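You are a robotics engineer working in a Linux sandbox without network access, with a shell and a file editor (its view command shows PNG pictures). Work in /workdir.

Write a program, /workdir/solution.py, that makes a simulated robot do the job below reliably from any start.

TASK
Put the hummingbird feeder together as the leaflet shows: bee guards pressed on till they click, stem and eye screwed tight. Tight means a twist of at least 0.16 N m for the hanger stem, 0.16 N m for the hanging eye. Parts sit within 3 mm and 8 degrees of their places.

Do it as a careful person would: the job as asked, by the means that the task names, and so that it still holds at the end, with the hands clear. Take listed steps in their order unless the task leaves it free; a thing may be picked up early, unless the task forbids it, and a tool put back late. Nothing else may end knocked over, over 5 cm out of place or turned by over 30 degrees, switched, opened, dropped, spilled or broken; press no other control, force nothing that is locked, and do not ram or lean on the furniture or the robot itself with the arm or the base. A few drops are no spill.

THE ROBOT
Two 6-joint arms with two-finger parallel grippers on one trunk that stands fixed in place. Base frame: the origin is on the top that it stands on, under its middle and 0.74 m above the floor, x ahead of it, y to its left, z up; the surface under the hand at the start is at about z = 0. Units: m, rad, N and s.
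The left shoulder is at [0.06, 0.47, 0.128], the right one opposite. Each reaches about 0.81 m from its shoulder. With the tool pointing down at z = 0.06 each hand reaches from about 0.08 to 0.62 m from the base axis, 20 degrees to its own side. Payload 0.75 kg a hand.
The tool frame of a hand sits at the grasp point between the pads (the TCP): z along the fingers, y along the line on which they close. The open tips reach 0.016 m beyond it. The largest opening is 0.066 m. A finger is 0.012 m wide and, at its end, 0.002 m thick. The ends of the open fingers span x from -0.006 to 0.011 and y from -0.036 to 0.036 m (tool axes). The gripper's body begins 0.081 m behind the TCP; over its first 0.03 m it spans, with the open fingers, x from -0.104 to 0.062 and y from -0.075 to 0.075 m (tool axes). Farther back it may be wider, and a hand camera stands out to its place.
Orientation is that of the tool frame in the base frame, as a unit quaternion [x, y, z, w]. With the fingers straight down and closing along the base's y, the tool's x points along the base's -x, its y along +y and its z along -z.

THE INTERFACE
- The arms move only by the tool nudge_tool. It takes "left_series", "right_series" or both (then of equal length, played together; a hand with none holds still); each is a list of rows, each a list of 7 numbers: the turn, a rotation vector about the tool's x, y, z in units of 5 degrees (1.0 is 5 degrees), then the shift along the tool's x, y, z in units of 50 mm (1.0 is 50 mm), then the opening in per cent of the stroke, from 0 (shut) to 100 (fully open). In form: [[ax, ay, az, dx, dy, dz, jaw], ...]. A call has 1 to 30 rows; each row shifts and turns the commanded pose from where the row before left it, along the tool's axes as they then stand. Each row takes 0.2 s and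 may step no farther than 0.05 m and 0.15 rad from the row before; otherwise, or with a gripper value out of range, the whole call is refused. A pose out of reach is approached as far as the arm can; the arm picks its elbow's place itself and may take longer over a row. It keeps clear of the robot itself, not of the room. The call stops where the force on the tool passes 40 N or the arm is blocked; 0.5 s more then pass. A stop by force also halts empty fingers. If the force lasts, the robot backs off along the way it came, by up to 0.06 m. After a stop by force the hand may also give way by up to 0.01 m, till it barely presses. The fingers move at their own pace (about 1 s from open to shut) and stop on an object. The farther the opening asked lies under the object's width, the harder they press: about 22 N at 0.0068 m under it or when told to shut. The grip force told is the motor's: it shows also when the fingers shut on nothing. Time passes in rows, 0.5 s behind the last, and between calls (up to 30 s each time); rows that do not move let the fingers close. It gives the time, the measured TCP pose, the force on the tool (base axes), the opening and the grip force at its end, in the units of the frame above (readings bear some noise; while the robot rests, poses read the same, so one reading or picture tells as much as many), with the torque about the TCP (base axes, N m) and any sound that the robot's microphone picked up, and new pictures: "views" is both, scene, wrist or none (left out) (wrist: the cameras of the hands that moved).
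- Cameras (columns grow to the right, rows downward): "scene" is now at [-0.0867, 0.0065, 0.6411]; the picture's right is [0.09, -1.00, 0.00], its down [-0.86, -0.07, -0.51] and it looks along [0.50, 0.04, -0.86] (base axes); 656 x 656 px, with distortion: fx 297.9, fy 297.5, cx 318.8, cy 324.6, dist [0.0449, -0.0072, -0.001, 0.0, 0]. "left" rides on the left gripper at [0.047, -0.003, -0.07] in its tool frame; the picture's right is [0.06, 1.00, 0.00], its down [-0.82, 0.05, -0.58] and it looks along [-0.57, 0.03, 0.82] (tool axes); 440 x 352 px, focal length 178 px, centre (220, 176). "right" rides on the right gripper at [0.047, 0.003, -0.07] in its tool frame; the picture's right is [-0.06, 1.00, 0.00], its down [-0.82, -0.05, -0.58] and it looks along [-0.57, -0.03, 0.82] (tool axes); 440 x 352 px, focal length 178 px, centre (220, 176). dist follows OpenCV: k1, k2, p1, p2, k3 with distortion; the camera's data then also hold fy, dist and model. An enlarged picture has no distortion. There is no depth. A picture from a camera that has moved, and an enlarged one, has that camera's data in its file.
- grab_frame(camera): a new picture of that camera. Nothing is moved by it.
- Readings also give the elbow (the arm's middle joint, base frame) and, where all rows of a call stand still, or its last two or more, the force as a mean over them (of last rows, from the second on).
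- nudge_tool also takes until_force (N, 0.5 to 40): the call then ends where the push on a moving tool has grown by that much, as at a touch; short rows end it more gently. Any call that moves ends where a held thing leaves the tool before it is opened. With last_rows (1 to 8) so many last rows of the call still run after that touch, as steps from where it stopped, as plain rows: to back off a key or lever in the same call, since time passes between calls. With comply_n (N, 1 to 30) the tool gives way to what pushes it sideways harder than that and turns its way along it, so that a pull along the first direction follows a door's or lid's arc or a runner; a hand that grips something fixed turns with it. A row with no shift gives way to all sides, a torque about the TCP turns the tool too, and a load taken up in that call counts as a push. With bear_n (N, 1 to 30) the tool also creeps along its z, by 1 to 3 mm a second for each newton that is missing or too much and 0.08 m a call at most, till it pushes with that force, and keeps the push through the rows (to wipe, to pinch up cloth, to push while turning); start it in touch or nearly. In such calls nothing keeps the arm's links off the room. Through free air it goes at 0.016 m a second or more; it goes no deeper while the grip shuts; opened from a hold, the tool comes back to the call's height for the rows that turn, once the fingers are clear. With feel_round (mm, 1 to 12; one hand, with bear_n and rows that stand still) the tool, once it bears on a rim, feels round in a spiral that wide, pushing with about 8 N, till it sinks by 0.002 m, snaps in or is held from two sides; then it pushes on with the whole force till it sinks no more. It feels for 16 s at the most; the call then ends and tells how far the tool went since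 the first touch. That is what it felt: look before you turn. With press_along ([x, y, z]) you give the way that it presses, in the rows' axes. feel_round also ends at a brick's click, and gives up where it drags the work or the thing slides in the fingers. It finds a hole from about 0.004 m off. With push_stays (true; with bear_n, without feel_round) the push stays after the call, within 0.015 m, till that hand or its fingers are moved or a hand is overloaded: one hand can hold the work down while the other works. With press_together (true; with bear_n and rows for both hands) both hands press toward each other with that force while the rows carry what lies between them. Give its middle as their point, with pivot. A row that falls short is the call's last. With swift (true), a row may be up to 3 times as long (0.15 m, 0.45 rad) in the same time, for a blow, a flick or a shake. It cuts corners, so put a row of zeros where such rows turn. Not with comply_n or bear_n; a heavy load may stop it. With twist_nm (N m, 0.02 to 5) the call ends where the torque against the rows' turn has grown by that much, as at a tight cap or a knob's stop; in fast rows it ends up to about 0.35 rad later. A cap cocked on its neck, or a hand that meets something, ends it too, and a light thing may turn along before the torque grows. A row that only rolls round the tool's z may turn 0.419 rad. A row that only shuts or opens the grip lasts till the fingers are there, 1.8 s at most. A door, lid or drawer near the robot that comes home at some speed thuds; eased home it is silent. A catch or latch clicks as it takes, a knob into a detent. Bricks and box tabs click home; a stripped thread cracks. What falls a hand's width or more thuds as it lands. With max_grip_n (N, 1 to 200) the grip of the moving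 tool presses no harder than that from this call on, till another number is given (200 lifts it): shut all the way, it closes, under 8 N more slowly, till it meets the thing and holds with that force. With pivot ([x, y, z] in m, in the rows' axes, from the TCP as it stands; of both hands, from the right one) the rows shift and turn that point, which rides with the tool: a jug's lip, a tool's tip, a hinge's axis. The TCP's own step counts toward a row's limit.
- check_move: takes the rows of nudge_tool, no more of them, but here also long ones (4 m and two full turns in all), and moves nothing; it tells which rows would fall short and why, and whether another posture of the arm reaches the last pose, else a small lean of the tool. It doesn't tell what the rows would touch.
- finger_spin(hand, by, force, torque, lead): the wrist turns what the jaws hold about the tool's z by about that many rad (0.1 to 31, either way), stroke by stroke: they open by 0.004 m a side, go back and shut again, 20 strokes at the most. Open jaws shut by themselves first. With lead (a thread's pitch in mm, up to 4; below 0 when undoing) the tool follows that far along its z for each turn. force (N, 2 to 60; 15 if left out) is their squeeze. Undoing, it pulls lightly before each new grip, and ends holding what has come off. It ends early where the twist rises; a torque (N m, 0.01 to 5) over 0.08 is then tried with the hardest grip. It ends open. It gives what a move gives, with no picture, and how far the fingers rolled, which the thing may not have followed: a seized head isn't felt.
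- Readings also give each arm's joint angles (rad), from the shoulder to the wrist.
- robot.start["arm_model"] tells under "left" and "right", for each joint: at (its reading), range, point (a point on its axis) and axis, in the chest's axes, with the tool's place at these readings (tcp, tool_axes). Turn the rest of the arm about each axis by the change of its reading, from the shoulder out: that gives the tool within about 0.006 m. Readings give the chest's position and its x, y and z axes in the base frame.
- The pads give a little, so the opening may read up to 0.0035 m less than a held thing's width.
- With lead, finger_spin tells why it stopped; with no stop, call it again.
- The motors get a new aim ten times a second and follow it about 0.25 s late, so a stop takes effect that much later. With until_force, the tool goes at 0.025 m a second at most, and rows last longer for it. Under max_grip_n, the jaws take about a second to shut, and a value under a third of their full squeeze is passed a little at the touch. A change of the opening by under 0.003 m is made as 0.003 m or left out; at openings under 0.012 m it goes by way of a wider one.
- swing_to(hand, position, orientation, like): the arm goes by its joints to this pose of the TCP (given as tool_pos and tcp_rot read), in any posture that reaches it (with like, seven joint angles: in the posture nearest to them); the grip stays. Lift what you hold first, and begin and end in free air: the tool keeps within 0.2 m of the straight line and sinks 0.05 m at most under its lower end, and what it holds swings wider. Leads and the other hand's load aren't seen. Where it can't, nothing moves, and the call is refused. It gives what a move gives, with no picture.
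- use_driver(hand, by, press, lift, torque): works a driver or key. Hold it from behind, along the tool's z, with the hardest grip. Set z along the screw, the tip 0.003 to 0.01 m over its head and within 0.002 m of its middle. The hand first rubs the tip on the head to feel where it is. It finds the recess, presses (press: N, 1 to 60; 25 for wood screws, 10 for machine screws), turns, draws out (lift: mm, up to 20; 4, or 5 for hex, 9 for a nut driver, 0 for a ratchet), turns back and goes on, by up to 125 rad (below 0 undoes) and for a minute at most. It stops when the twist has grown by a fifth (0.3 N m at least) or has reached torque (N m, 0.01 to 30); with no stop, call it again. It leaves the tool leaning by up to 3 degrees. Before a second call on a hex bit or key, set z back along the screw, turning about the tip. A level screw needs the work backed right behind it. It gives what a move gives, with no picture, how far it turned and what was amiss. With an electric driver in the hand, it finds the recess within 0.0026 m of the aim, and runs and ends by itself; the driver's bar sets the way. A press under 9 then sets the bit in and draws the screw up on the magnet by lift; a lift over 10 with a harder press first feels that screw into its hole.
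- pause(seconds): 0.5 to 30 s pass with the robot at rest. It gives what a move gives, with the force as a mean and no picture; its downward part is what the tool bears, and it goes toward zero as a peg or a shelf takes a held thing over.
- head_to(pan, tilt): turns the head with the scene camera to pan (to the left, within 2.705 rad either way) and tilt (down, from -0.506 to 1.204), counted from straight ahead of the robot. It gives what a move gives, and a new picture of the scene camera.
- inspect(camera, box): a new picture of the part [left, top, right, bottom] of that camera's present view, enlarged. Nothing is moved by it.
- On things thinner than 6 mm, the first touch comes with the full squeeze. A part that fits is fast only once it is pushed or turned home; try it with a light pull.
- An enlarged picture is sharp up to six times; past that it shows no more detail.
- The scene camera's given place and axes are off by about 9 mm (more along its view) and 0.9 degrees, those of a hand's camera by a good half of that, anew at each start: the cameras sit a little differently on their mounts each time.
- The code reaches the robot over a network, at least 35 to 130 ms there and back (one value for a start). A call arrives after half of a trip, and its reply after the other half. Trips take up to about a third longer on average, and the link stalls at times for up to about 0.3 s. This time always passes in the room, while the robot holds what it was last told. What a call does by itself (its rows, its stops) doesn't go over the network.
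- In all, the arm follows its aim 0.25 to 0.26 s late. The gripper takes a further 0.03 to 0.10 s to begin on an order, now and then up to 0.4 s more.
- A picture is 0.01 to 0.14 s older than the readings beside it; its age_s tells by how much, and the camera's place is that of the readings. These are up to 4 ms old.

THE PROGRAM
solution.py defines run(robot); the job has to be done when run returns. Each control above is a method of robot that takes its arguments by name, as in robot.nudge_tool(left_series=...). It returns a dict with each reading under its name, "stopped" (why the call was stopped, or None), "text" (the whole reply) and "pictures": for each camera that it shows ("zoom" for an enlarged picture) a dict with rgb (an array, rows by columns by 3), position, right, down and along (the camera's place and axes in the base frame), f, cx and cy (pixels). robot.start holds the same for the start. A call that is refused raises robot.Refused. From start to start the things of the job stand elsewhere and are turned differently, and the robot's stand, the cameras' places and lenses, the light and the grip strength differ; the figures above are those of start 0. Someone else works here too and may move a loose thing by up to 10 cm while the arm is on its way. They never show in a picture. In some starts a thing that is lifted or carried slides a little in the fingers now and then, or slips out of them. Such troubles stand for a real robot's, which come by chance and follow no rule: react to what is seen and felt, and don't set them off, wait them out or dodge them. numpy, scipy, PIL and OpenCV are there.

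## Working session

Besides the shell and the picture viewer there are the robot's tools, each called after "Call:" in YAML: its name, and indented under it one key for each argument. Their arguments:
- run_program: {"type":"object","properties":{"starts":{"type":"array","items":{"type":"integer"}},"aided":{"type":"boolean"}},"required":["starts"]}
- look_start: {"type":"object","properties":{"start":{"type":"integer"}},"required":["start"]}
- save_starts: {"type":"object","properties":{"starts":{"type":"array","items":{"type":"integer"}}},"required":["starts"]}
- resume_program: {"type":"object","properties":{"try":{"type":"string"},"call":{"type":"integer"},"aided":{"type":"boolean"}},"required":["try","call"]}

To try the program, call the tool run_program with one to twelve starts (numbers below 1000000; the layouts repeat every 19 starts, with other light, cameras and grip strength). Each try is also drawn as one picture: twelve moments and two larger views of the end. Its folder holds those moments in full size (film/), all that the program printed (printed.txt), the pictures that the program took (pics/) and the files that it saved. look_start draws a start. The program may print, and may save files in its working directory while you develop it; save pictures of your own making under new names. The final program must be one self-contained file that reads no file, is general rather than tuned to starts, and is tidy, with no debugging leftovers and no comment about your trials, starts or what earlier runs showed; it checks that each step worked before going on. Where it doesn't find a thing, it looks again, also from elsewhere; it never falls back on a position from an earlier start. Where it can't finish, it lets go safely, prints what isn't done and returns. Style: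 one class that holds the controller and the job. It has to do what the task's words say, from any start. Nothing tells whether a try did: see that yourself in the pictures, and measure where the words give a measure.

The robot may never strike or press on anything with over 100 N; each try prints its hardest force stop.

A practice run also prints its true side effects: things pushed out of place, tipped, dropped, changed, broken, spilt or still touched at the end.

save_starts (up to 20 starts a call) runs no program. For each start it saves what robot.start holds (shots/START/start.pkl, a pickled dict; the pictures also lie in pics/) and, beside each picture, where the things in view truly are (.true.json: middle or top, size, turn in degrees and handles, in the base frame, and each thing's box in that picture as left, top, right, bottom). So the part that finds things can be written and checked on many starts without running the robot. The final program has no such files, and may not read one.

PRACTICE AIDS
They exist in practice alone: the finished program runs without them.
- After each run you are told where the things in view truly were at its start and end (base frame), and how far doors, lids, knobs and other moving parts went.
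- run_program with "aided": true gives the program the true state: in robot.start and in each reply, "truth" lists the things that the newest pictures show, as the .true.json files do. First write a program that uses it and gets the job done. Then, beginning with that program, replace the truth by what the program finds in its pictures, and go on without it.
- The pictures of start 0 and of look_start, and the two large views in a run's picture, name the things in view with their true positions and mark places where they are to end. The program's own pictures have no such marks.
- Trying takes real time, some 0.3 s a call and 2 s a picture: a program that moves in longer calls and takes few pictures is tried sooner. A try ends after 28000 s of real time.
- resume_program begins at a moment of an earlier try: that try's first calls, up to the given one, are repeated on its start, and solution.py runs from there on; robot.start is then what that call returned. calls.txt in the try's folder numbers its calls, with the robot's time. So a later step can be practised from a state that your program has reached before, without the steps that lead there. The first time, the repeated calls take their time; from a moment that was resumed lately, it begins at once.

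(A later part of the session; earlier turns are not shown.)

```bash
cd /workdir && cmp feeder.py solution.py && echo same && sed -n 1000,1420p feeder.py
```

```text
same
                self.fixed_heights = np.maximum(robot_heights(), leaflet_heights(view, self.pose(self.scene)))
            if not pan and self.cover.fitted:
                self.take_stock()
            for part in self.loose_parts():
                tint = self.tint(view, part)
                part.known = part.fitted or tint is None or tint > 0.25
            self.search(view)
            if not self.missing():
                return
        raised = self.cover.known and not self.cover.fitted and self.pose(self.cover)[2, 3] > 4 * MM
        if raised and self.calibrated and self.relay(self.cover):  # what is missing may lie under it
            return self.survey()
        for arm in self.arms:
            shoulder = SHOULDERS[arm.side]
            self.take_turn(arm)
            for inward, stretch, yaw in ((0, 0.35, 0), (35, 0.45, 0), (55, 0.45, -70), (70, 0.35, 0)):
                side = -np.sign(shoulder[1]) * DEG
                self.travel(arm, shift(shoulder) @ turn(Z, side * inward) @ shift([stretch, 0, 0.06])
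                            @ turn(Z, side * yaw) @ DOWN, self.chart())
                self.search(self.picture(arm.camera))
                if not self.missing():
                    return
        raise RuntimeError("not found: " + ", ".join(part.kind for part in self.missing()))

    # ------------------------------------------------------------ moving

    @staticmethod
    def read_tool(side, reply):
        T = shift(reply[side + "_tool_pos"])
        T[:3, :3] = Rotation.from_quat(reply[side + "_tcp_rot"]).as_matrix()
        return T

    def take_readings(self, reply):
        for arm in self.arms:
            q = backward(arm.side, self.read_tool(arm.side, reply))
            keep, columns = np.exp(-abs(q - arm.q).max() / 0.3), arm.tool.columns
            arm.tool.T = step(keep * gap(np.eye(4), arm.tool.T))
            self.P[columns] *= keep
            self.P[:, columns] *= keep
            self.P[columns, columns] += (1 - keep ** 2) * np.diag(SLACK ** 2)
            arm.q, arm.width, arm.angles = q, reply[arm.side + "_width"], reply[arm.side + "_joint angles"]
        self.sounds += str(reply.get("heard", "")).replace(",", " ").split()
        return reply

    def joints(self, arm, T):
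        """The joint readings at which the tool truly stands at T."""
        return backward(arm.side, shift(-arm.base) @ T @ inverse(arm.tool.T)) - arm.bias

    def aim_for(self, arm, q, sense=0, force=0.0):
        """Where to aim the joints so that, coming in this sense, they stop at q and press down so hard."""
        lever, held = levers(arm.side, q), self.load(arm)
        force -= KINDS[held.kind].weight if held else 0
        aim = (q + np.array([1, np.linalg.norm(lever[0])]) @ (SAG + sense * FRICTION)
               - force * lever[:, 2] * [0, 1, 1, 0, 0, 0] / STIFFNESS)
        return np.r_[aim[0].clip(-SWING_STOP, SWING_STOP), aim[1:]]

    def take_command(self, arm):
        """Makes the arm's command known, by giving it one that keeps the arm where it is."""
        arm.aim = self.aim_for(arm, arm.q)
        T = forward(arm.side, arm.aim)
        with suppress(self.robot.Refused):
            self.take_readings(self.robot.swing_to(hand=arm.side, position=T[:3, 3].tolist(), like=list(arm.angles),
                                                   orientation=Rotation.from_matrix(T[:3, :3]).as_quat().tolist()))

    def send(self, arm, aims, **options):
        """Commands these joint angles, one row each unless the step is too long.  It ends early
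        where the arm falls short or meets the twist that the options name."""
        path = [arm.aim]
        for aim in aims:
            twist, change = gap(*forward(arm.side, np.array([path[-1], aim]))), aim - path[-1]
            angle = max(np.linalg.norm(twist[3:]), abs(change).max())
            count = int(max(np.linalg.norm(twist[:3]) / 0.047, angle / (0.14 if change[:5].any() else 0.41))) + 1
            path += list(np.linspace(path[-1], aim, count + 1)[1:])
        for first in range(0, len(path) - 1, 30):
            poses = forward(arm.side, np.array(path[first:first + 31]))
            steps = gap(poses[:-1], poses[1:]).round(9)
            jaw = np.full(len(steps), min(arm.opening / STROKE, 1) * 100)
            rows = np.c_[steps[:, 3:] / (5 * DEG), steps[:, :3] / 0.05, jaw]
            reply = self.take_readings(self.robot.nudge_tool(**{arm.side + "_series": rows.tolist()}, **options))
            arm.aim, held = path[first + len(rows)], self.load(arm)
            self.stopped, short = reply["stopped"] or "", "out of reach" in reply["text"]
            for other in self.arms if self.stopped else [arm] if short else []:
                self.take_command(other)
            if held and (arm.width < 2 * MM or "left the tool" in self.stopped):
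                self.lose(held)
            require(not self.stopped or "twist_nm" in options and "torque" in self.stopped, self.stopped)
            if self.stopped or short:
                return

    def lose(self, part):
        if part.fitted:
            self.count_as_seated(part)
        else:
            self.forget(part)
        raise RuntimeError(f"the {part.kind} has slipped out of the fingers")

    def follow(self, arm, goals):
        """Goes through these joint readings, one row each, aiming past them by what sag and friction take."""
        aims, reached, sense = [], arm.q, np.zeros(6)
        for goal in goals:
            moves = abs(goal - reached) > 0.0012
            sense, reached = np.where(moves, np.sign(goal - reached), sense), np.where(moves, goal, reached)
            aims.append(self.aim_for(arm, goal, sense))
        self.send(arm, aims + aims[-1:])

    def drive(self, arm, path, pace):
        """Follows a path of joint readings, starting and ending gently."""
        path = np.vstack([arm.q, path])
        poses = forward(arm.side, path)
        steps = gap(poses[:-1], poses[1:])
        length = np.maximum(np.linalg.norm(steps[:, :3], axis=1) / 0.04, np.linalg.norm(steps[:, 3:], axis=1) / 0.125)
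        length = np.r_[0, np.cumsum(length + 1e-9)] / pace
        speeds = [0.3]
        while sum(speeds) < length[-1]:
            ramp = 0.3 + 0.35 * np.arange(len(speeds) + 1)
            speeds = np.minimum(np.minimum(ramp, ramp[::-1]), 1)
        times = np.cumsum(speeds) / sum(speeds) * length[-1]
        self.follow(arm, np.transpose([np.interp(times, length, column) for column in path.T]))

    def glide(self, arm, T, pace=1.0):
        """Moves the tool to T in a straight line."""
        here = self.pose(arm.tool)
        twist = gap(here, T)
        self.drive(arm, self.joints(arm, np.array([here @ step(twist * k / 6) for k in range(1, 7)])), pace)

    def settle(self, arm, T, sideways, upward):
        """Moves the tool to T and corrects until it reads within these distances of it.  The last
        millimetres are left to shoulder and wrist; a joint that sticks is urged on harder."""
        urge, askew = np.zeros(6), np.hypot(*gap(self.pose(arm.tool), T)[3:5]) > 1.8 * DEG
        for _ in range(5):
            off, before = (T - self.pose(arm.tool))[:3, 3], arm.q
            if askew or np.hypot(*off[:2]) > 4 * MM or abs(off[2]) > 8 * MM:
                self.glide(arm, T, pace=0.5)
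                askew = False
            elif np.hypot(*off[:2]) < sideways and abs(off[2]) < upward:
                break
            else:
                change = self.fine_move(arm, off, [upward, sideways, sideways])
                self.follow(arm, [arm.q + change + urge * np.sign(change)])
                urge = np.where(abs(arm.q - before) < 0.4 * abs(change), urge + 0.003, 0)

    def confirm(self, arm, T, tolerance):
        require(np.linalg.norm((self.pose(arm.tool) - T)[:3, 3]) < tolerance, "the hand hasn't got to its aim")

    def fine_move(self, arm, offset, tolerances):
        """The turns of shoulder and wrist that shift the tool, less those too small to be worth it."""
        lever = levers(arm.side, arm.q)[[1, 3, 4]]
        change = np.linalg.solve(lever.T, offset)
        change *= abs(change) * np.linalg.norm(lever, axis=1) > 0.6 * np.array(tolerances)
        return np.r_[0, change[0], 0, change[1:], 0]

    def push(self, arm, force):
        """Presses straight down with about this force."""
        aim = self.aim_for(arm, arm.q, np.array([0, 1, 1, 0, 0, 0]), force)
        self.send(arm, np.linspace(arm.aim, aim, int(abs(aim - arm.aim).max() / 0.02) + 2)[1:])

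    def set_jaw(self, arm, opening):
        arm.opening = opening
        self.send(arm, [arm.aim])

    def load(self, arm):
        return next((part for part in self.parts if part.known and part.parent is arm.tool), None)

    def chart(self, *ignored):
        """The heights of all that stands on the table, with three sizes of margin."""
        pieces = []
        for part in self.parts:
            if part.known and not any(part is other for other in ignored + tuple(map(self.load, self.arms))):
                for shape in (SHAPES["dish"], SHAPES["bowl"]) if part is self.dish else (part.shape,):
                    points = carry(self.pose(part), shape.points)
                    pieces += [points[piece] for piece in shape.pieces]
        heights = np.zeros_like(self.fixed_heights)
        for piece in sorted(pieces, key=lambda points: points[:, 2].max()):
            paint(heights, (piece[:, :2] - MAP_CORNER) / CELL, float(piece[:, 2].max()))
        heights = np.maximum(heights, self.fixed_heights)
        return Record(tight=grown(heights, 1) + 0.5 * MM, wide=grown(heights, 4) + 6 * MM,
                      roomy=grown(heights, 8) + 14 * MM)

    def clearance(self, arm, q, opening, chart, roomy=False):
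        """How high fingers, gripper and forearm stand over the chart at these joint readings."""
        frames = shift(arm.base) @ np.array(links(arm.side, q + arm.bias))
        tips, held = fingers(min(opening, STROKE)).reshape(-1, 3), self.load(arm)
        if held and roomy:
            tips = np.r_[tips, carry(held.T, self.bulk(held).points[::5])]
        bodies = ((carry(frames[-1], tips), chart.roomy if roomy else chart.tight),
                  (carry(frames[-1], GRIPPER_BODY), chart.wide), (carry(frames[2], FOREARM_BODY), chart.wide))
        return np.stack([(points[..., 2] - look_up(heights, points)).min(-1) for points, heights in bodies], -1)

    def is_clear(self, arm, q, opening, chart, roomy=False, least=0):
        """Whether the arm touches nothing at these joint readings; roomy: with room for travel."""
        return (spares_robot(arm.side, forward(arm.side, q))
                & (self.clearance(arm, q, opening, chart, roomy) > least).all(-1))

    def present_clearance(self, arm, opening, chart):
        """The clearance that a way has to keep: none is asked beyond what the arm has now."""
        return np.minimum(self.clearance(arm, arm.q, opening, chart) - MM, 0)

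    def feasible(self, arm, poses, cost, opening, chart, roomy=False, lift=0.0):
        """Which of these tool poses the arm can take, and leave by lifting, the cheapest first."""
        q = self.joints(arm, np.array([poses, rise(lift / 2) @ poses, rise(lift) @ poses]))
        order = np.flatnonzero(reachable(arm.side, q).all(0) & np.isfinite(cost))
        order = order[np.argsort(cost[order], kind="stable")]
        for first in range(0, len(order), 24):
            batch = order[first:first + 24]
            yield from batch[self.is_clear(arm, q[:, batch], opening, chart, roomy).all(0)]

    def cheapest(self, *arguments, **options):
        return next(self.feasible(*arguments, **options), None)

    def effort(self, arm, poses):
        """About how many seconds the arm needs to get to these tool poses."""
        seconds = abs((self.joints(arm, poses) - arm.q) * [2.5, 2.5, 2, 1.7, 1.7, 1.7]).max(-1)
        return seconds + 4 * self.whim(len(poses))

    def whim(self, count):
        """A share of chance in the costs after repeated setbacks, so that other ways get tried."""
        return max(self.setbacks - 1, 0) * self.dice.random(count)

    def way_to(self, arm, T, chart, leeway):
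        """Joint readings that lead to a tool pose, over and round what is in the way; or None.
        Only within the leeway of its ends may the way be narrow."""
        shoulder, goal = np.array(SHOULDERS[arm.side]), self.joints(arm, T)
        ends, opening = forward(arm.side, np.array([arm.q, goal]))[:, :3, 3], max(arm.width, arm.opening)
        least = self.present_clearance(arm, opening, chart)

        def detours(pose):
            inward = np.r_[shoulder[:2] - pose[:2, 3], 0] / apart(shoulder, pose[:3, 3])
            offsets = [inward * pull + [ahead, 0, up] for up in (0, 0.03, 0.06, 0.1, 0.15)
                       for pull, ahead in ((0, 0), (0.06, 0), (0.14, 0), (0, 0.1), (0, -0.08))]
            q = self.joints(arm, shift(offsets) @ pose)
            return q[reachable(arm.side, q, RESERVE)]

        def between(a, b):
            return np.linspace(a, b, int(abs((b - a) * [1, 1, 1, 0.5, 0.5, 0.3]).max() / 0.025) + 2)

        def is_free(a, b):
            path = between(a, b)
            away = cdist(forward(arm.side, path)[:, :3, 3], ends).min(1)
            return (self.is_clear(arm, path[away > leeway], opening, chart, True).all()
                    and self.is_clear(arm, path[away > 0.004], opening, chart, False, least).all())

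        outs = [arm.q] + [q for q in detours(self.pose(arm.tool)) if is_free(arm.q, q)]
        ins = [q for q in detours(T) if is_free(q, goal)]
        ways = sorted(([arm.q, a, b, goal] for a in outs for b in ins),
                      key=lambda way: np.linalg.norm(np.diff(way, axis=0), axis=1).sum())
        return next((np.vstack(list(map(between, way, way[1:]))) for way in ways if is_free(*way[1:3])), None)

    def travel(self, arm, T, chart):
        ways = (self.way_to(arm, T, chart, leeway) for leeway in (0.015, 0.035, 0.07, 0.14))
        way = next((way for way in ways if way is not None), None)
        require(way is not None, "there is no free way")
        arm.parked = False
        self.drive(arm, way, pace=0.8 if self.load(arm) else 1.0)
        self.confirm(arm, T, 20 * MM)

    def park(self, arm):
        """Brings an arm out of the other's way and out of the scene camera's view."""
        if not arm.parked:
            home = shift([0.28, SHOULDERS[arm.side][1], 0.25]) @ DOWN
            self.travel(arm, home, self.chart())
            arm.parked = True

    def other(self, arm):
        return self.arms[arm is self.arms[0]]

    def take_turn(self, arm):
        self.park(self.other(arm))

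    # ------------------------------------------------------------ picking up and putting down

    def lift_for(self, part):
        """How far the fingers have to rise from a grip to be clear of the part."""
        return max(0.04, np.ptp(carry(self.pose(part), part.shape.points)[:, 2]) + 0.012)

    def choices(self, part, tilts, chart):
        """For each tilt and arm the handiest grasp of a part, as (cost, arm, tool pose)."""
        found, T = [], self.pose(part)
        for rank, (skew, tilt) in enumerate(product(SKEWS if lies(part.kind, T) else [0], tilts)):
            alike, width = grasps(part.kind, T, tilt, skew)
            for poses in alike[:, None] if lies(part.kind, T) else [alike]:
                for arm in self.arms:
                    stretch = apart(poses[:, :3, 3] - HAND * poses[:, :3, 2], SHOULDERS[arm.side])
                    cost = self.effort(arm, poses) + 40 * np.maximum(stretch - 0.52, 0) + 2 * arm.parked + 3 * rank
                    best = self.cheapest(arm, poses, cost, width + PLAY, chart, lift=self.lift_for(part))
                    if best is not None:
                        found.append((cost[best], arm, poses[best]))
        return sorted(found, key=lambda choice: choice[0])

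    def pick(self, arm, part, grasp):
        """Grips and lifts a part."""
        self.take_turn(arm)
        hold, lift = inverse(self.pose(part)) @ grasp, rise(self.lift_for(part))
        width = grasps(part.kind, self.pose(part))[1]
        arm.opening = STROKE
        self.travel(arm, lift @ grasp, self.chart())
        self.loosen(part, self.on_table(part, self.pose(part), 1.5 * MM, 2 * DEG))
        for _ in range(3):
            self.recognise(self.close_up(arm.camera, part, margin=20 * MM), part)
            grasp = self.pose(part) @ hold
            if apart(self.pose(arm.tool)[:3, 3], grasp[:3, 3]) < 5 * MM:
                break
            self.glide(arm, lift @ grasp)
        arm.opening = width + PLAY
        self.grip(arm, part, grasp, width)
        self.look_at_load(arm)
        self.glide(arm, rise(0.04) @ self.pose(arm.tool), pace=0.6)

    def grip(self, arm, part, grasp, width):
        self.settle(arm, grasp, (1 if KINDS[part.kind].threaded else 1.5) * MM, 1.5 * MM)
        self.confirm(arm, grasp, 5 * MM)
        self.set_jaw(arm, 0)
        if not -5.5 * MM < arm.width - width < 2.5 * MM:
            part.known = part.fitted
            raise RuntimeError(f"the fingers have missed the {part.kind}")
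        self.attach(part, arm.tool)
        part.T = shift([0, -carry(part.T, part.shape.middle[None])[0, 1], 0]) @ part.T
        self.loosen(part, [0.7 * MM, 0.7 * MM, 0.2 * MM, 0.7 * DEG, 0.7 * DEG, 4 * DEG])

    def let_go(self, arm, opening):
        """Takes the push off and opens the fingers."""
        arm.opening = opening
        self.send(arm, [self.aim_for(arm, arm.q)] * 3)

    def look_at_load(self, arm, view=None):
        """Finds the held part in the fingers, also if it has slid in them."""
        part = self.load(arm)
        view = view or self.close_up(arm.camera, part, margin=7 * MM)
        if self.observe(view, part) is False:
            self.loosen(part, [3 * MM] * 3 + [6 * DEG] * 3)
            return self.observe(view, part)
        return True

    def free_spots(self, part):
        """Places with room round them, within easy reach and off the work place, and their costs."""
        taken = self.chart(part).tight > 2 * MM
        room = cv2.distanceTransform((~taken).astype(np.uint8), cv2.DIST_L2, 5) * CELL
        spots, room = MAP_PLACES[::10, ::10].reshape(-1, 2), room[::10, ::10].ravel()
        reach = np.c_[spots[:, 0], abs(spots[:, 1])] - SHOULDERS["left"][:2]
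        stretch, bearing = np.linalg.norm(reach, axis=1), heading(reach)
        need = max(0.04, self.bulk(part).radius + 0.01)
        good = ((room > need) & (abs(stretch - 0.38) < 0.14) & (bearing > -66 * DEG) & (abs(spots[:, 1]) < 0.52)
                & (off_work_place(spots) > WORK_ROOM + 0.01 + need) & (reach[:, 0] > 0))
        cost = (apart(spots, self.place(part)) + 0.5 * apart(spots, WORK_PLACE) + 0.2 * self.whim(len(spots))
                - 6 * np.minimum(room, need + 0.04))
        return np.c_[spots, np.zeros(len(spots))][good], 20 * cost[good]

    def is_handy(self, part, rest, chart):
        """Whether a part that rests so can be taken from straight above or, if it has to be, stood up."""
        poses, width = grasps(part.kind, rest, max(STAND_UP_TILTS) if posture(part.kind, rest) else 0)
        poses = poses[:1] if lies(part.kind, rest) else poses
        return any(self.cheapest(arm, poses, np.zeros(len(poses)), width + 2 * PLAY, chart, lift=0.07) is not None
                   for arm in self.arms)

    def berth(self, arm, part, in_hand, places, tilt, chart, picky=True):
        """A pose at this lean, on one of the places, to which this grip can bring a part; or None.
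        If picky, the part has to be handy there."""
        spots, spot_costs = places
        spins = np.arange(-90, 270, 180 if part.kind == "eye" else 2)
        level = (turn(Y, tilt * DEG) @ turn(Z, spins * DEG) @ inverse(in_hand))[:, 2]
        spin = spins[(2 * abs(level[:, 1]) + level[:, 2]).argmin()]  # the fingers side by side, from above
        rests = resting(part.kind, np.zeros(3), np.arange(0, 360, 20), tilt, spin)
        cost = np.repeat(spot_costs, len(rests))
        rests = (shift(spots)[:, None] @ rests).reshape(-1, 4, 4)
        poses = GRAZE @ rests @ inverse(in_hand)
        q = self.joints(arm, poses)
        cost = cost + self.effort(arm, poses) + 2 * abs(q[:, 3]) + 8 * np.maximum(0.8 - q[:, 4], 0)
        cost[poses[:, 2, 2] > -0.2] = np.inf
        found = islice(self.feasible(arm, poses, cost, STROKE, chart, lift=0.05), 200)
        return next((rests[k] for k in found if not picky or self.is_handy(part, rests[k], chart)), None)

    def relay(self, part, places=None):
        """Puts a part down on a handier spot: upright, or so that it topples upright, or else as it lies.
        False if there is no way to."""
        places = places or self.free_spots(part)
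        chart, tilt, topples = self.chart(part), posture(part.kind, self.pose(part)), KINDS[part.kind].topples
        raising = self.setbacks < 2 or self.dice.random() < 0.6
        for goal in [goal for goal in (0, *topples) if raising and goal < tilt - 45] + [tilt]:
            for _, arm, grasp in self.choices(part, TILTS if goal == tilt else STAND_UP_TILTS, chart):
                rest = self.berth(arm, part, inverse(grasp) @ self.pose(part), places, goal, chart)
                if rest is not None:
                    self.pick(arm, part, grasp)
                    self.put_down(arm, part, rest)
                    if goal in topples:
                        self.forget(part)
                        self.survey()
                    return True
        return False

    def put_down(self, arm, part, rest):
        self.travel(arm, rise(0.04) @ rest @ inverse(part.T), self.chart())
        self.loosen(part, SLIDE)
        self.look_at_load(arm)
        goal = rest @ inverse(part.T)
        self.glide(arm, rise(6 * MM) @ goal, pace=0.6)
        self.glide(arm, rise(-2.5 * MM) @ goal, pace=0.3)
        require(self.pose(arm.tool)[2, 3] < goal[2, 3] + 7 * MM, f"the {part.kind} doesn't get down to the table")
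        rest = shift(np.r_[(self.pose(part) - rest)[:2, 3], 0]) @ rest
        self.assume(part, None, rest, self.on_table(part, rest, 2 * MM, 3 * DEG))
        self.let_go(arm, arm.width + 24 * MM)
        self.glide(arm, rise(0.05) @ goal, pace=0.6)

    def make_room(self, part):
        """Draws the feeder aside for as long as it takes to move a part that lies close by it."""
        here, there = self.place(self.cover), self.place(part)
        if not self.cover.fitted or apart(here, there) > 0.2:
            return False
        directions = turn(Z, np.arange(12) * 30 * DEG)[:, :3, 0]
        places = WORK_PLACE + np.r_[0.05 * directions, 0.09 * directions]
        others = [self.place(other) for other in self.loose_parts() if not other.fitted]
        free = [place for place in places if place[0] > 0.19 and apart(place, there) > apart(here, there) + 0.02
                and apart(place, others).min() > 0.1]
        self.slide_feeder(sorted(free, key=lambda place: -apart(place, there)))
        moved = self.relay(part)
        self.slide_feeder([here])
        return moved

    def fetch(self, kind):
        """Picks up a part of this kind upright, with the fingers straight down.  Gives the arm."""
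        for _ in range(8):
            parts = [part for part in self.loose_parts() if part.kind == kind]
            direct = [choice + (part,) for part in parts if posture(kind, self.pose(part)) == 0
```

```bash
cd /workdir && sed -n 1420,1850p feeder.py
```

```text
            direct = [choice + (part,) for part in parts if posture(kind, self.pose(part)) == 0
                      for choice in self.choices(part, [0], self.chart(part))]
            if direct:
                _, arm, grasp, part = min(direct, key=lambda choice: choice[0])
                self.pick(arm, part, grasp)
                return arm
            neighbours = [other for other in self.loose_parts() if other.kind != kind and not other.secure
                          and any(apart(self.place(other), self.place(part)) < 0.1 for part in parts)]
            if not (any(map(self.relay, parts + neighbours)) or any(map(self.make_room, parts))):
                break
        raise RuntimeError(f"no {kind} can be gripped")

    # ------------------------------------------------------------ fitting

    def free_seats(self, kind, yaws):
        """The part that bears this kind of part, and its free seats, turned by these angles."""
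        spec = KINDS[kind]
        base = next(part for part in self.parts if part.kind == spec.base)
        seats = turn(Z, np.arange(spec.count) * 72 * DEG) @ shift(np.array(spec.seat) * MM)
        for part in self.parts:
            if part.kind == kind and part.fitted:
                seats = seats[apart(seats[:, :3, 3], part.seat[:3, 3]) > 0.02]
        return base, (seats[:, None] @ turn(Z, yaws)).reshape(-1, 4, 4)

    def choose_seat(self, arm, part, chart):
        """Takes the handiest seat for the held part: near the arm, with the cover in the hand camera's view."""
        base, seats = self.free_seats(part.kind, np.arange(-18, 342, 72 if part.kind == "flower" else 15) * DEG)
        spec, poses = KINDS[part.kind], self.pose(base) @ seats @ inverse(part.T)
        cost = self.effort(arm, poses) + 30 * apart(poses[:, :3, 3], SHOULDERS[arm.side])
        if spec.count > 1:
            cost += 2.5 * abs(wrap(heading(poses[:, :3, 0]) - heading(poses[:, :3, 3] - self.place(base))))
        if spec.threaded:
            cost += 3 * abs(self.joints(arm, poses)[:, 5] + 2.5)
        best = self.cheapest(arm, GRAZE @ poses, cost, arm.width + PLAY, chart, lift=(spec.entry + spec.hover - 4) * MM)
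        require(best is not None, f"this arm can't bring the {part.kind} to its place")
        part.bearer, part.seat = base, seats[best]

    def off_seat(self, part):
        """A part's pose as seen from its seat."""
        return inverse(self.pose(part.bearer) @ part.seat) @ self.pose(part)

    def depth(self, part):
        """How far a part has sunk on to its peg or rod."""
        off = self.off_seat(part)[:3, 3]
        return KINDS[part.kind].entry * MM - off[2] if np.hypot(*off[:2]) < 12 * MM else 0

    def tool_at(self, part, height):
        """The tool pose that holds the gripped part so high over its seat."""
        return self.pose(part.bearer) @ part.seat @ rise(height) @ inverse(part.T)

    def take_aim(self, arm, part):
        """Looks at the held part and at the feeder below it."""
        if part is self.cover:
            view = self.close_up(self.scene, self.cover, self.dish)
            require(self.observe(view, self.cover), "the cover isn't seen in the hand")
            self.dish.known = self.observe(view, self.dish) is not False
            require(self.dish.known, "the dish isn't where it was seen")
            return
        view = self.track_feeder(arm.camera, 1.5 * MM, 3 * DEG)
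        self.loosen(part, SLIDE)
        require(self.look_at_load(arm, view if part is self.stem else None), f"the {part.kind} isn't seen in the hand")
        if part is self.stem:
            self.loosen(self.dish, self.on_table(self.dish, self.pose(self.dish), 0.8 * MM, 0))
            self.observe(self.close_up(arm.camera, self.dish), self.dish)
        elif part.bearer is self.stem:
            rod = Record(**{**vars(self.stem), "shape": SHAPES["tip" if part.kind == "eye" else "stem"]})
            self.observe(self.close_up(arm.camera, rod, margin=6 * MM), rod)

    def enter(self, arm, part, pecks):
        """Lowers the held part on to its peg or rod by the shoulder alone, which keeps it in line.
        Where it comes to stand on the tip, it is lifted and tried a little to the side."""
        entry = KINDS[part.kind].entry * MM
        k = np.arange(6 * pecks)
        goals = shift(0.7 * MM * np.sqrt(k)[:, None] * turn(Z, 2.4 * k)[:, :3, 0]) @ self.tool_at(part, entry)
        for _ in range(pecks):
            self.settle(arm, rise(3.5 * MM) @ goals[0], 1.0 * MM, 2 * MM)
            down = np.eye(6)[1] * (self.depth(part) - 6 * MM) / levers(arm.side, arm.q)[1, 2]
            self.follow(arm, arm.q + np.linspace(0, 1, 4)[1:, None] * down)
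            if MM < self.depth(part) < ENTERED:
                self.push(arm, 6)
            if self.depth(part) > ENTERED:
                return True
            goals = goals[1:][apart(goals[1:, :3, 3], self.pose(arm.tool)[:3, 3]) > 1.2 * MM]
        return False

    def fit(self, arm, part):
        """Brings the held part to its place on the feeder."""
        spec, chart = KINDS[part.kind], self.chart()
        self.choose_seat(arm, part, chart)
        hover = (spec.entry + spec.hover) * MM
        if part is self.cover:
            aside = np.array(SHOULDERS[arm.side]) - self.place(self.dish)
            self.travel(arm, shift(0.15 * aside / np.linalg.norm(aside) * [1, 1, 0]) @ self.tool_at(part, hover), chart)
            self.loosen(part, SLIDE)
            self.look_at_load(arm)
            self.loosen(self.dish, self.on_table(self.dish, self.pose(self.dish), 1.5 * MM, 0))
            self.take_aim(arm, part)
        self.travel(arm, self.tool_at(part, hover), chart)
        self.sounds = []
        for pecks in PECKS:
            self.take_aim(arm, part)
            part.fitted = self.enter(arm, part, pecks) and (spec.threaded or self.sink(arm, part))
            if part.fitted:
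                break
            self.glide(arm, self.tool_at(part, hover), pace=0.5)
        require(part.fitted, f"the {part.kind} doesn't go on")
        if spec.threaded:
            self.quick_stroke(arm, part, ROLLS[-1])
        else:
            if part.kind == "guard":
                self.push(arm, 15)
                self.push(arm, 0)
                part.secure = "snap" in self.sounds
            self.leave_on_seat(arm, part)
        self.glide(arm, rise(self.lift_for(part)) @ self.pose(arm.tool), pace=0.6)
        if part is self.cover:
            self.track_feeder(arm.camera, 1 * MM, 1 * DEG)
        else:
            seated = self.looks_seated(self.picture(arm.camera), part)
            require(seated is not False, f"the {part.kind} isn't on its seat")

    def sink(self, arm, part):
        """Lowers a part that is on its peg or rod.  True if it gets down to its seat, a guard to its catch."""
        self.glide(arm, self.tool_at(part, -2.5 * MM), pace=0.35)
        limit = (4.5 if part.kind == "guard" else 2.5) * MM
        if self.off_seat(part)[2, 3] > limit:
            self.push(arm, 6)
        return self.off_seat(part)[2, 3] < limit

    def count_as_seated(self, part):
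        spin = heading(self.off_seat(part)[:3, 0])
        self.assume(part, part.bearer, part.seat @ turn(Z, spin), [0.5 * MM, 0.5 * MM, 0.3 * MM, 0, 0, 2 * DEG])
        part.fitted, part.secure = True, part.secure or part.kind in ("cover", "flower", "moat")
        if part is self.cover:  # from now on the cover is what shows where the feeder is
            self.attach(part, None)
            self.attach(self.dish, part)
            self.dish.shape = SHAPES["stud"]

    def leave_on_seat(self, arm, part):
        self.count_as_seated(part)
        wide = 2 * np.hypot(*part.shape.points.T[:2]).max() + 14 * MM
        self.let_go(arm, wide if KINDS[part.kind].threaded else arm.width + PLAY)

    def hover(self, arm, part, T):
        """Takes a hand over a tool pose at a fitted part, looks at the feeder and gives the pose anew."""
        hold = inverse(self.pose(part)) @ T
        self.take_turn(arm)
        arm.opening = STROKE
        self.travel(arm, rise(self.lift_for(part)) @ T, self.chart())
        self.track_feeder(arm.camera, 1.5 * MM, 3 * DEG)
        return self.pose(part) @ hold

    def slide_feeder(self, places, spin=0.0):
        """Draws the feeder by its topmost part to the first of these places that is in reach, and turns it."""
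        top = [part for part in self.parts if part.fitted and KINDS[part.kind].count == 1][-1]
        (poses, width), chart, lift = grasps(top.kind, self.pose(top)), self.chart(top), self.lift_for(top)
        for place, arm in product(places, sorted(self.arms, key=lambda arm: arm.parked)):
            way = shift(place * [1, 1, 0]) @ turn(Z, spin) @ shift(self.place(self.cover) * [-1, -1, 0])
            starts, ends = self.joints(arm, np.array([poses, rise(lift + 0.01) @ way @ poses]))
            possible = reachable(arm.side, ends) & (abs(ends - starts)[:, 5] < np.pi)
            cost = np.where(possible, self.effort(arm, poses), np.inf)
            best = self.cheapest(arm, poses, cost, width + PLAY, chart, lift=lift)
            if best is not None:
                return self.drag(arm, top, poses[best], way)
        raise RuntimeError("the feeder can't be moved")

    def drag(self, arm, top, grasp, way):
        self.settle(arm, rise(2 * MM) @ self.hover(arm, top, grasp), 1.5 * MM, 1.5 * MM)
        self.set_jaw(arm, 0)
        before = self.pose(arm.tool)
        self.glide(arm, way @ before, pace=0.3)
        self.cover.T = shift((self.pose(arm.tool) - way @ before)[:3, 3] * [1, 1, 0]) @ way @ self.cover.T
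        self.let_go(arm, STROKE)
        self.withdraw(arm)
        self.track_feeder(arm.camera, 3 * MM, 15 * DEG)

    def press_home(self, guard):
        """Presses on a guard's top until it clicks."""
        top, chart = self.pose(guard) @ rise(guard.shape.top), self.chart(guard)
        poses = top @ turn(Z, np.arange(24) * 15 * DEG) @ DOWN @ shift([-PAD_X, 0, -TIP_Z])
        arm = min(self.arms, key=lambda arm: apart(SHOULDERS[arm.side], self.place(guard)))
        cost = abs(wrap(heading(poses[:, :3, 0]) - heading(self.place(guard) - self.place(self.cover))))
        best = self.cheapest(arm, poses, cost, STROKE, chart, lift=self.lift_for(guard))
        require(best is not None, "a guard is out of reach")
        home = self.hover(arm, guard, poses[best])
        self.set_jaw(arm, 6 * MM)
        self.settle(arm, rise(3 * MM) @ home, 1 * MM, 2 * MM)
        self.glide(arm, rise(-3 * MM) @ home, pace=0.3)
        self.sounds = []
        for force in (14, 20, 26):
            if "snap" not in self.sounds:
                self.push(arm, force)
        self.push(arm, 0)
        guard.secure = "snap" in self.sounds or abs((self.pose(arm.tool) - home)[2, 3]) < 2.5 * MM
        self.glide(arm, rise(0.03) @ self.pose(arm.tool), pace=0.6)
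        require(guard.secure, "a guard doesn't click")

    # ------------------------------------------------------------ screwing

    def stroke(self, arm, part, end, stride, twist):
        """Turns the gripped screw clockwise up to a reading of the wrist, and lets it go.
        Gives whether it met this twist on the way, and how far the feeder turned along."""
        angles = np.arange(stride, max(end - arm.q[5], 2 * stride), stride)[:30]
        self.send(arm, arm.aim + np.outer(angles, np.eye(6)[5]), twist_nm=twist)
        felt, before = bool(self.stopped), self.cover.T
        self.cover.T = shift((self.place(part) - self.place(self.cover)) * [1, 1, 0]) @ before
        self.track_feeder(arm.camera, 3 * MM, 30 * DEG)
        self.leave_on_seat(arm, part)
        return felt, abs(gap(before, self.cover.T)[5])

    def regrip(self, arm, part, rolls):
        """Takes a screw anew, with the wrist as far back as this range of rolls allows."""
        if part.kind == "eye":  # the fingers have to pass its ring
            self.loosen(part, [0.3 * MM] * 3 + [0, 0, 45 * DEG])
            view = self.close_up(arm.camera, part, margin=6 * MM)
            self.observe(view, part, 2 * MM, turn(Z, np.arange(-9, 9) * 10 * DEG))
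        poses, width = grasps(part.kind, rise(1.5 * MM) @ self.pose(part))
        q = self.joints(arm, poses)
        best = np.where(q[:, 5] > rolls[0], q[:, 5], np.inf).argmin()
        self.send(arm, [np.r_[arm.aim[:5], q[best, 5]]])
        self.grip(arm, part, poses[best], width)

    def quick_stroke(self, arm, part, end):
        """One stroke on the gripped screw.  True if it has come to its seat, where the feeder turns along."""
        self.push(arm, 2)
        felt, along = self.stroke(arm, part, end, 0.3, SEATED_TWIST)
        return felt or along > 12 * DEG

    def run_down(self, arm, part, rolls):
        for _ in range(16):
            self.regrip(arm, part, rolls)
            if self.quick_stroke(arm, part, rolls[-1]):
                return
        raise RuntimeError(f"the {part.kind} doesn't come to its seat")

    def footholds(self, helper):
        """Tool poses with the fingertips on the cover, on either side of a flower, the handiest first."""
        skews = np.array([0, -10, 10]) * DEG
        pegs = turn(Z, np.arange(5) * 72 * DEG) @ shift([PEG_CIRCLE * MM, 0, DECK * MM])
        holds = turn(Z, skews) @ shift([6 * MM, 0, 0]) @ turn(Y, 52 * DEG) @ DOWN @ shift([2 * MM, 0, -TIP_Z])
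        poses, shoulder = (self.pose(self.cover) @ pegs[:, None] @ holds).reshape(-1, 4, 4), SHOULDERS[helper.side]
        handiest = heading(shoulder - self.place(self.cover)) - np.sign(shoulder[1]) * 55 * DEG
        cost = abs(wrap(heading(-poses[:, :3, 2]) - handiest)) + 1.2 * np.tile(abs(skews), 5)
        cost += 5 * np.maximum(0.55 - self.joints(helper, poses)[:, 4], 0)
        chart, starts = self.chart(), self.joints(helper, rise(0.01) @ poses @ rise(-0.07))
        cost[~(reachable(helper.side, starts) & self.is_clear(helper, starts, STROKE, chart, True))] = np.inf
        return poses[list(self.feasible(helper, rise(6 * MM) @ poses, cost, STROKE, chart, lift=0.02))]

    def teamwork(self, arm, grasp):
        """A foothold for the other hand, and the rolls at which the hand at this grasp keeps clear of it; or None."""
        tools = grasp @ turn(Z, ROLLS - self.joints(arm, grasp)[5])
        for T in self.footholds(self.other(arm)):
            clear = np.array([cdist(carry(tool, GRIPPER_BODY), carry(T, GRIPPER_BODY)).min() > 0.014 for tool in tools])
            runs = np.split(np.arange(len(ROLLS)), np.flatnonzero(np.diff(clear)) + 1)
            run = max(runs, key=lambda run: clear[run].sum())
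            if clear[run].sum() > 8:
                return T, ROLLS[run]
        return None

    def steady(self, helper, arm):
        """Holds the feeder down with the helper.  Gives the rolls that this leaves to the other hand."""
        plan = self.teamwork(arm, self.pose(arm.tool))
        require(plan, "the other hand can't hold the feeder")
        T, rolls = plan
        self.send(arm, [np.r_[arm.aim[:5], rolls[0]]])
        helper.opening = STROKE
        self.travel(helper, rise(0.01) @ T @ rise(-0.07), self.chart())
        self.glide(helper, rise(0.008) @ T, pace=0.6)
        self.glide(helper, rise(-0.004) @ T, pace=0.3)
        self.push(helper, 12)
        self.confirm(helper, T, 8 * MM)
        return rolls

    def screw_tight(self, part):
        """Runs a screw down to its seat, then tightens it while the other hand holds the feeder."""
        choices = [(arm, grasp) for _, arm, grasp in self.choices(part, [0], self.chart(part))
                   if self.teamwork(arm, grasp)]
        if not choices:
            for neighbour in self.loose_parts():
                if not neighbour.secure:
                    self.relay(neighbour)
        require(choices, f"the hands have no room to tighten the {part.kind}")
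        arm, grasp = choices[0]
        helper = self.other(arm)
        self.glide(arm, rise(4 * MM) @ self.hover(arm, part, grasp), pace=0.7)
        if not part.snug:
            self.run_down(arm, part, ROLLS)
        part.snug = True
        rolls = self.steady(helper, arm)
        self.track_feeder(arm.camera, 2 * MM, 3 * DEG)
        for twist in TIGHT_TWISTS:
            self.regrip(arm, part, rolls)
            part.secure = self.stroke(arm, part, rolls[-1], 0.05, twist)[0]
            if part.secure:
                break
            self.run_down(arm, part, rolls)
        self.withdraw(helper)
        self.track_feeder(arm.camera, 3 * MM, 5 * DEG)
        self.withdraw(arm)
        part.snug = part.secure
        require(part.secure, f"the {part.kind} doesn't get tight")

    # ------------------------------------------------------------ the job

    def withdraw(self, arm):
        """Draws the tool a little up and then back along its fingers, or else on up, into the clear."""
        here, chart, paths = rise(0.012) @ self.pose(arm.tool), self.chart(), []
        least = self.present_clearance(arm, arm.width, chart)
        for way in (-here[:3, 2], [0, 0, 1]):
            path = self.joints(arm, shift(np.outer(np.arange(17) * 0.01, way)) @ here)
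            safe = reachable(arm.side, path, RESERVE) & self.is_clear(arm, path, arm.width, chart, False, least)
            paths.append(path[np.logical_and.accumulate(safe)])
            free = np.flatnonzero(self.is_clear(arm, paths[-1][2:], arm.width, chart, True))
            if len(free):
                return self.drive(arm, path[:free[0] + 3], pace=0.6)
        self.drive(arm, np.vstack([arm.q, max(paths, key=len)[:5]]), pace=0.6)

    def free_hand(self, arm):
        """Leaves what a hand holds where it is safe, and brings the hand into the clear."""
        part = self.load(arm)
        if part and (part.fitted or KINDS[part.kind].threaded and part.bearer and self.depth(part) > ENTERED):
            self.leave_on_seat(arm, part)
        elif part:
            self.withdraw(arm)
            tilts = sorted(KINDS[part.kind].grips, key=lambda tilt: abs(tilt * DEG - lean(self.pose(part))))
            rests = (self.berth(arm, part, part.T, self.free_spots(part), tilt, self.chart(), picky)
                     for tilt in tilts for picky in (True, False))
            rest = next((rest for rest in rests if rest is not None), None)
            require(rest is not None, f"there is no place for the {part.kind}")
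            self.put_down(arm, part, rest)
        else:
            self.let_go(arm, arm.width + 12 * MM)
        self.withdraw(arm)

    def attempt(self, action):
        """Does a step; after a setback it frees the hands, looks over the table and tries another way.
        After several, it no longer trusts its calibration."""
        for self.setbacks in range(TRIES):
            self.calibrated &= self.setbacks != TRIES // 2
            try:
                if self.setbacks:
                    self.free_hands()
                if not self.calibrated:
                    self.get_bearings()
                elif self.setbacks:
                    self.survey()
                return action()
            except Exception as trouble:
                print("Setback:", trouble)
        raise RuntimeError("too many setbacks")

    def free_hands(self):
        for arm in sorted(self.arms, key=lambda arm: arm.opening == 0):
            if not arm.parked:
                self.free_hand(arm)

    def in_the_way(self, part):
        """Whether a part lies on the work place, or would be shut in between that and the camera's pole."""
        need = 0.19 if part is self.cover else WORK_ROOM + max(part.shape.radius - 0.018, 0)
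        place = self.place(part)
        if part.kind in ("moat", "eye"):
            return off_work_place(place) < need or apart(place, (0.06, 0)) < 0.1
        return apart(place, WORK_PLACE) < need or apart(place, (0.06, 0)) < 0.07

    def set_dish(self):
        """Stands the dish on the work place, with room round it."""
        for _ in self.parts:
            blocking = [part for part in self.loose_parts() if part is not self.dish and self.in_the_way(part)]
            if not any(self.relay(part) for part in blocking):
                break
        require(not blocking, "the work place can't be cleared")
        if apart(self.place(self.dish), WORK_PLACE) > 12 * MM:
            require(self.relay(self.dish, (WORK_PLACE[None], np.zeros(1))), "the dish can't be moved")
        self.dish.secure = True

    def next_kind(self):
        return next((part.kind for part in self.parts[1:] if not part.secure), None)

    def advance(self):
        """Puts the next part on the feeder and makes it fast."""
        kind = self.next_kind()
        place = TOP_PLACE if kind in ("moat", "eye") else WORK_PLACE
        if kind == "cover":
            self.set_dish()
        elif kind and self.setbacks % 3 == 2:  # perhaps the work is easier from another side
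            self.slide_feeder([place], -130 * DEG)
        elif kind and apart(self.place(self.cover), place) > 14 * MM:
            self.slide_feeder([place])
        if kind and not any(part.fitted and not part.secure for part in self.parts):
            arm = self.fetch(kind)
            self.fit(arm, self.load(arm))
        for part in self.parts:
            if part.fitted and not part.secure:
                self.screw_tight(part) if KINDS[part.kind].threaded else self.press_home(part)

    def build(self):
        try:
            for arm in self.arms:
                self.take_command(arm)
            self.assemble()
        except Exception as trouble:
            print("Giving up:", trouble)
        self.finish()

    def assemble(self):
        """Works through the leaflet's steps until a last look shows every part in its place."""
        for _ in range(2 * len(self.parts)):
            if self.next_kind():
                self.attempt(self.advance)
            else:
                self.attempt(self.survey)
                if not self.next_kind():
                    return

    def finish(self):
        for _ in range(3):
            try:
                self.free_hands()
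                for arm in self.arms:
                    self.park(arm)
                break
            except Exception as trouble:
                print("Setback:", trouble)
        missing = [part.kind for part in self.parts if not part.secure]
        print("Not done: " + ", ".join(missing) if missing else "The feeder is put together.")


def run(robot):
    Feeder(robot).build()
```

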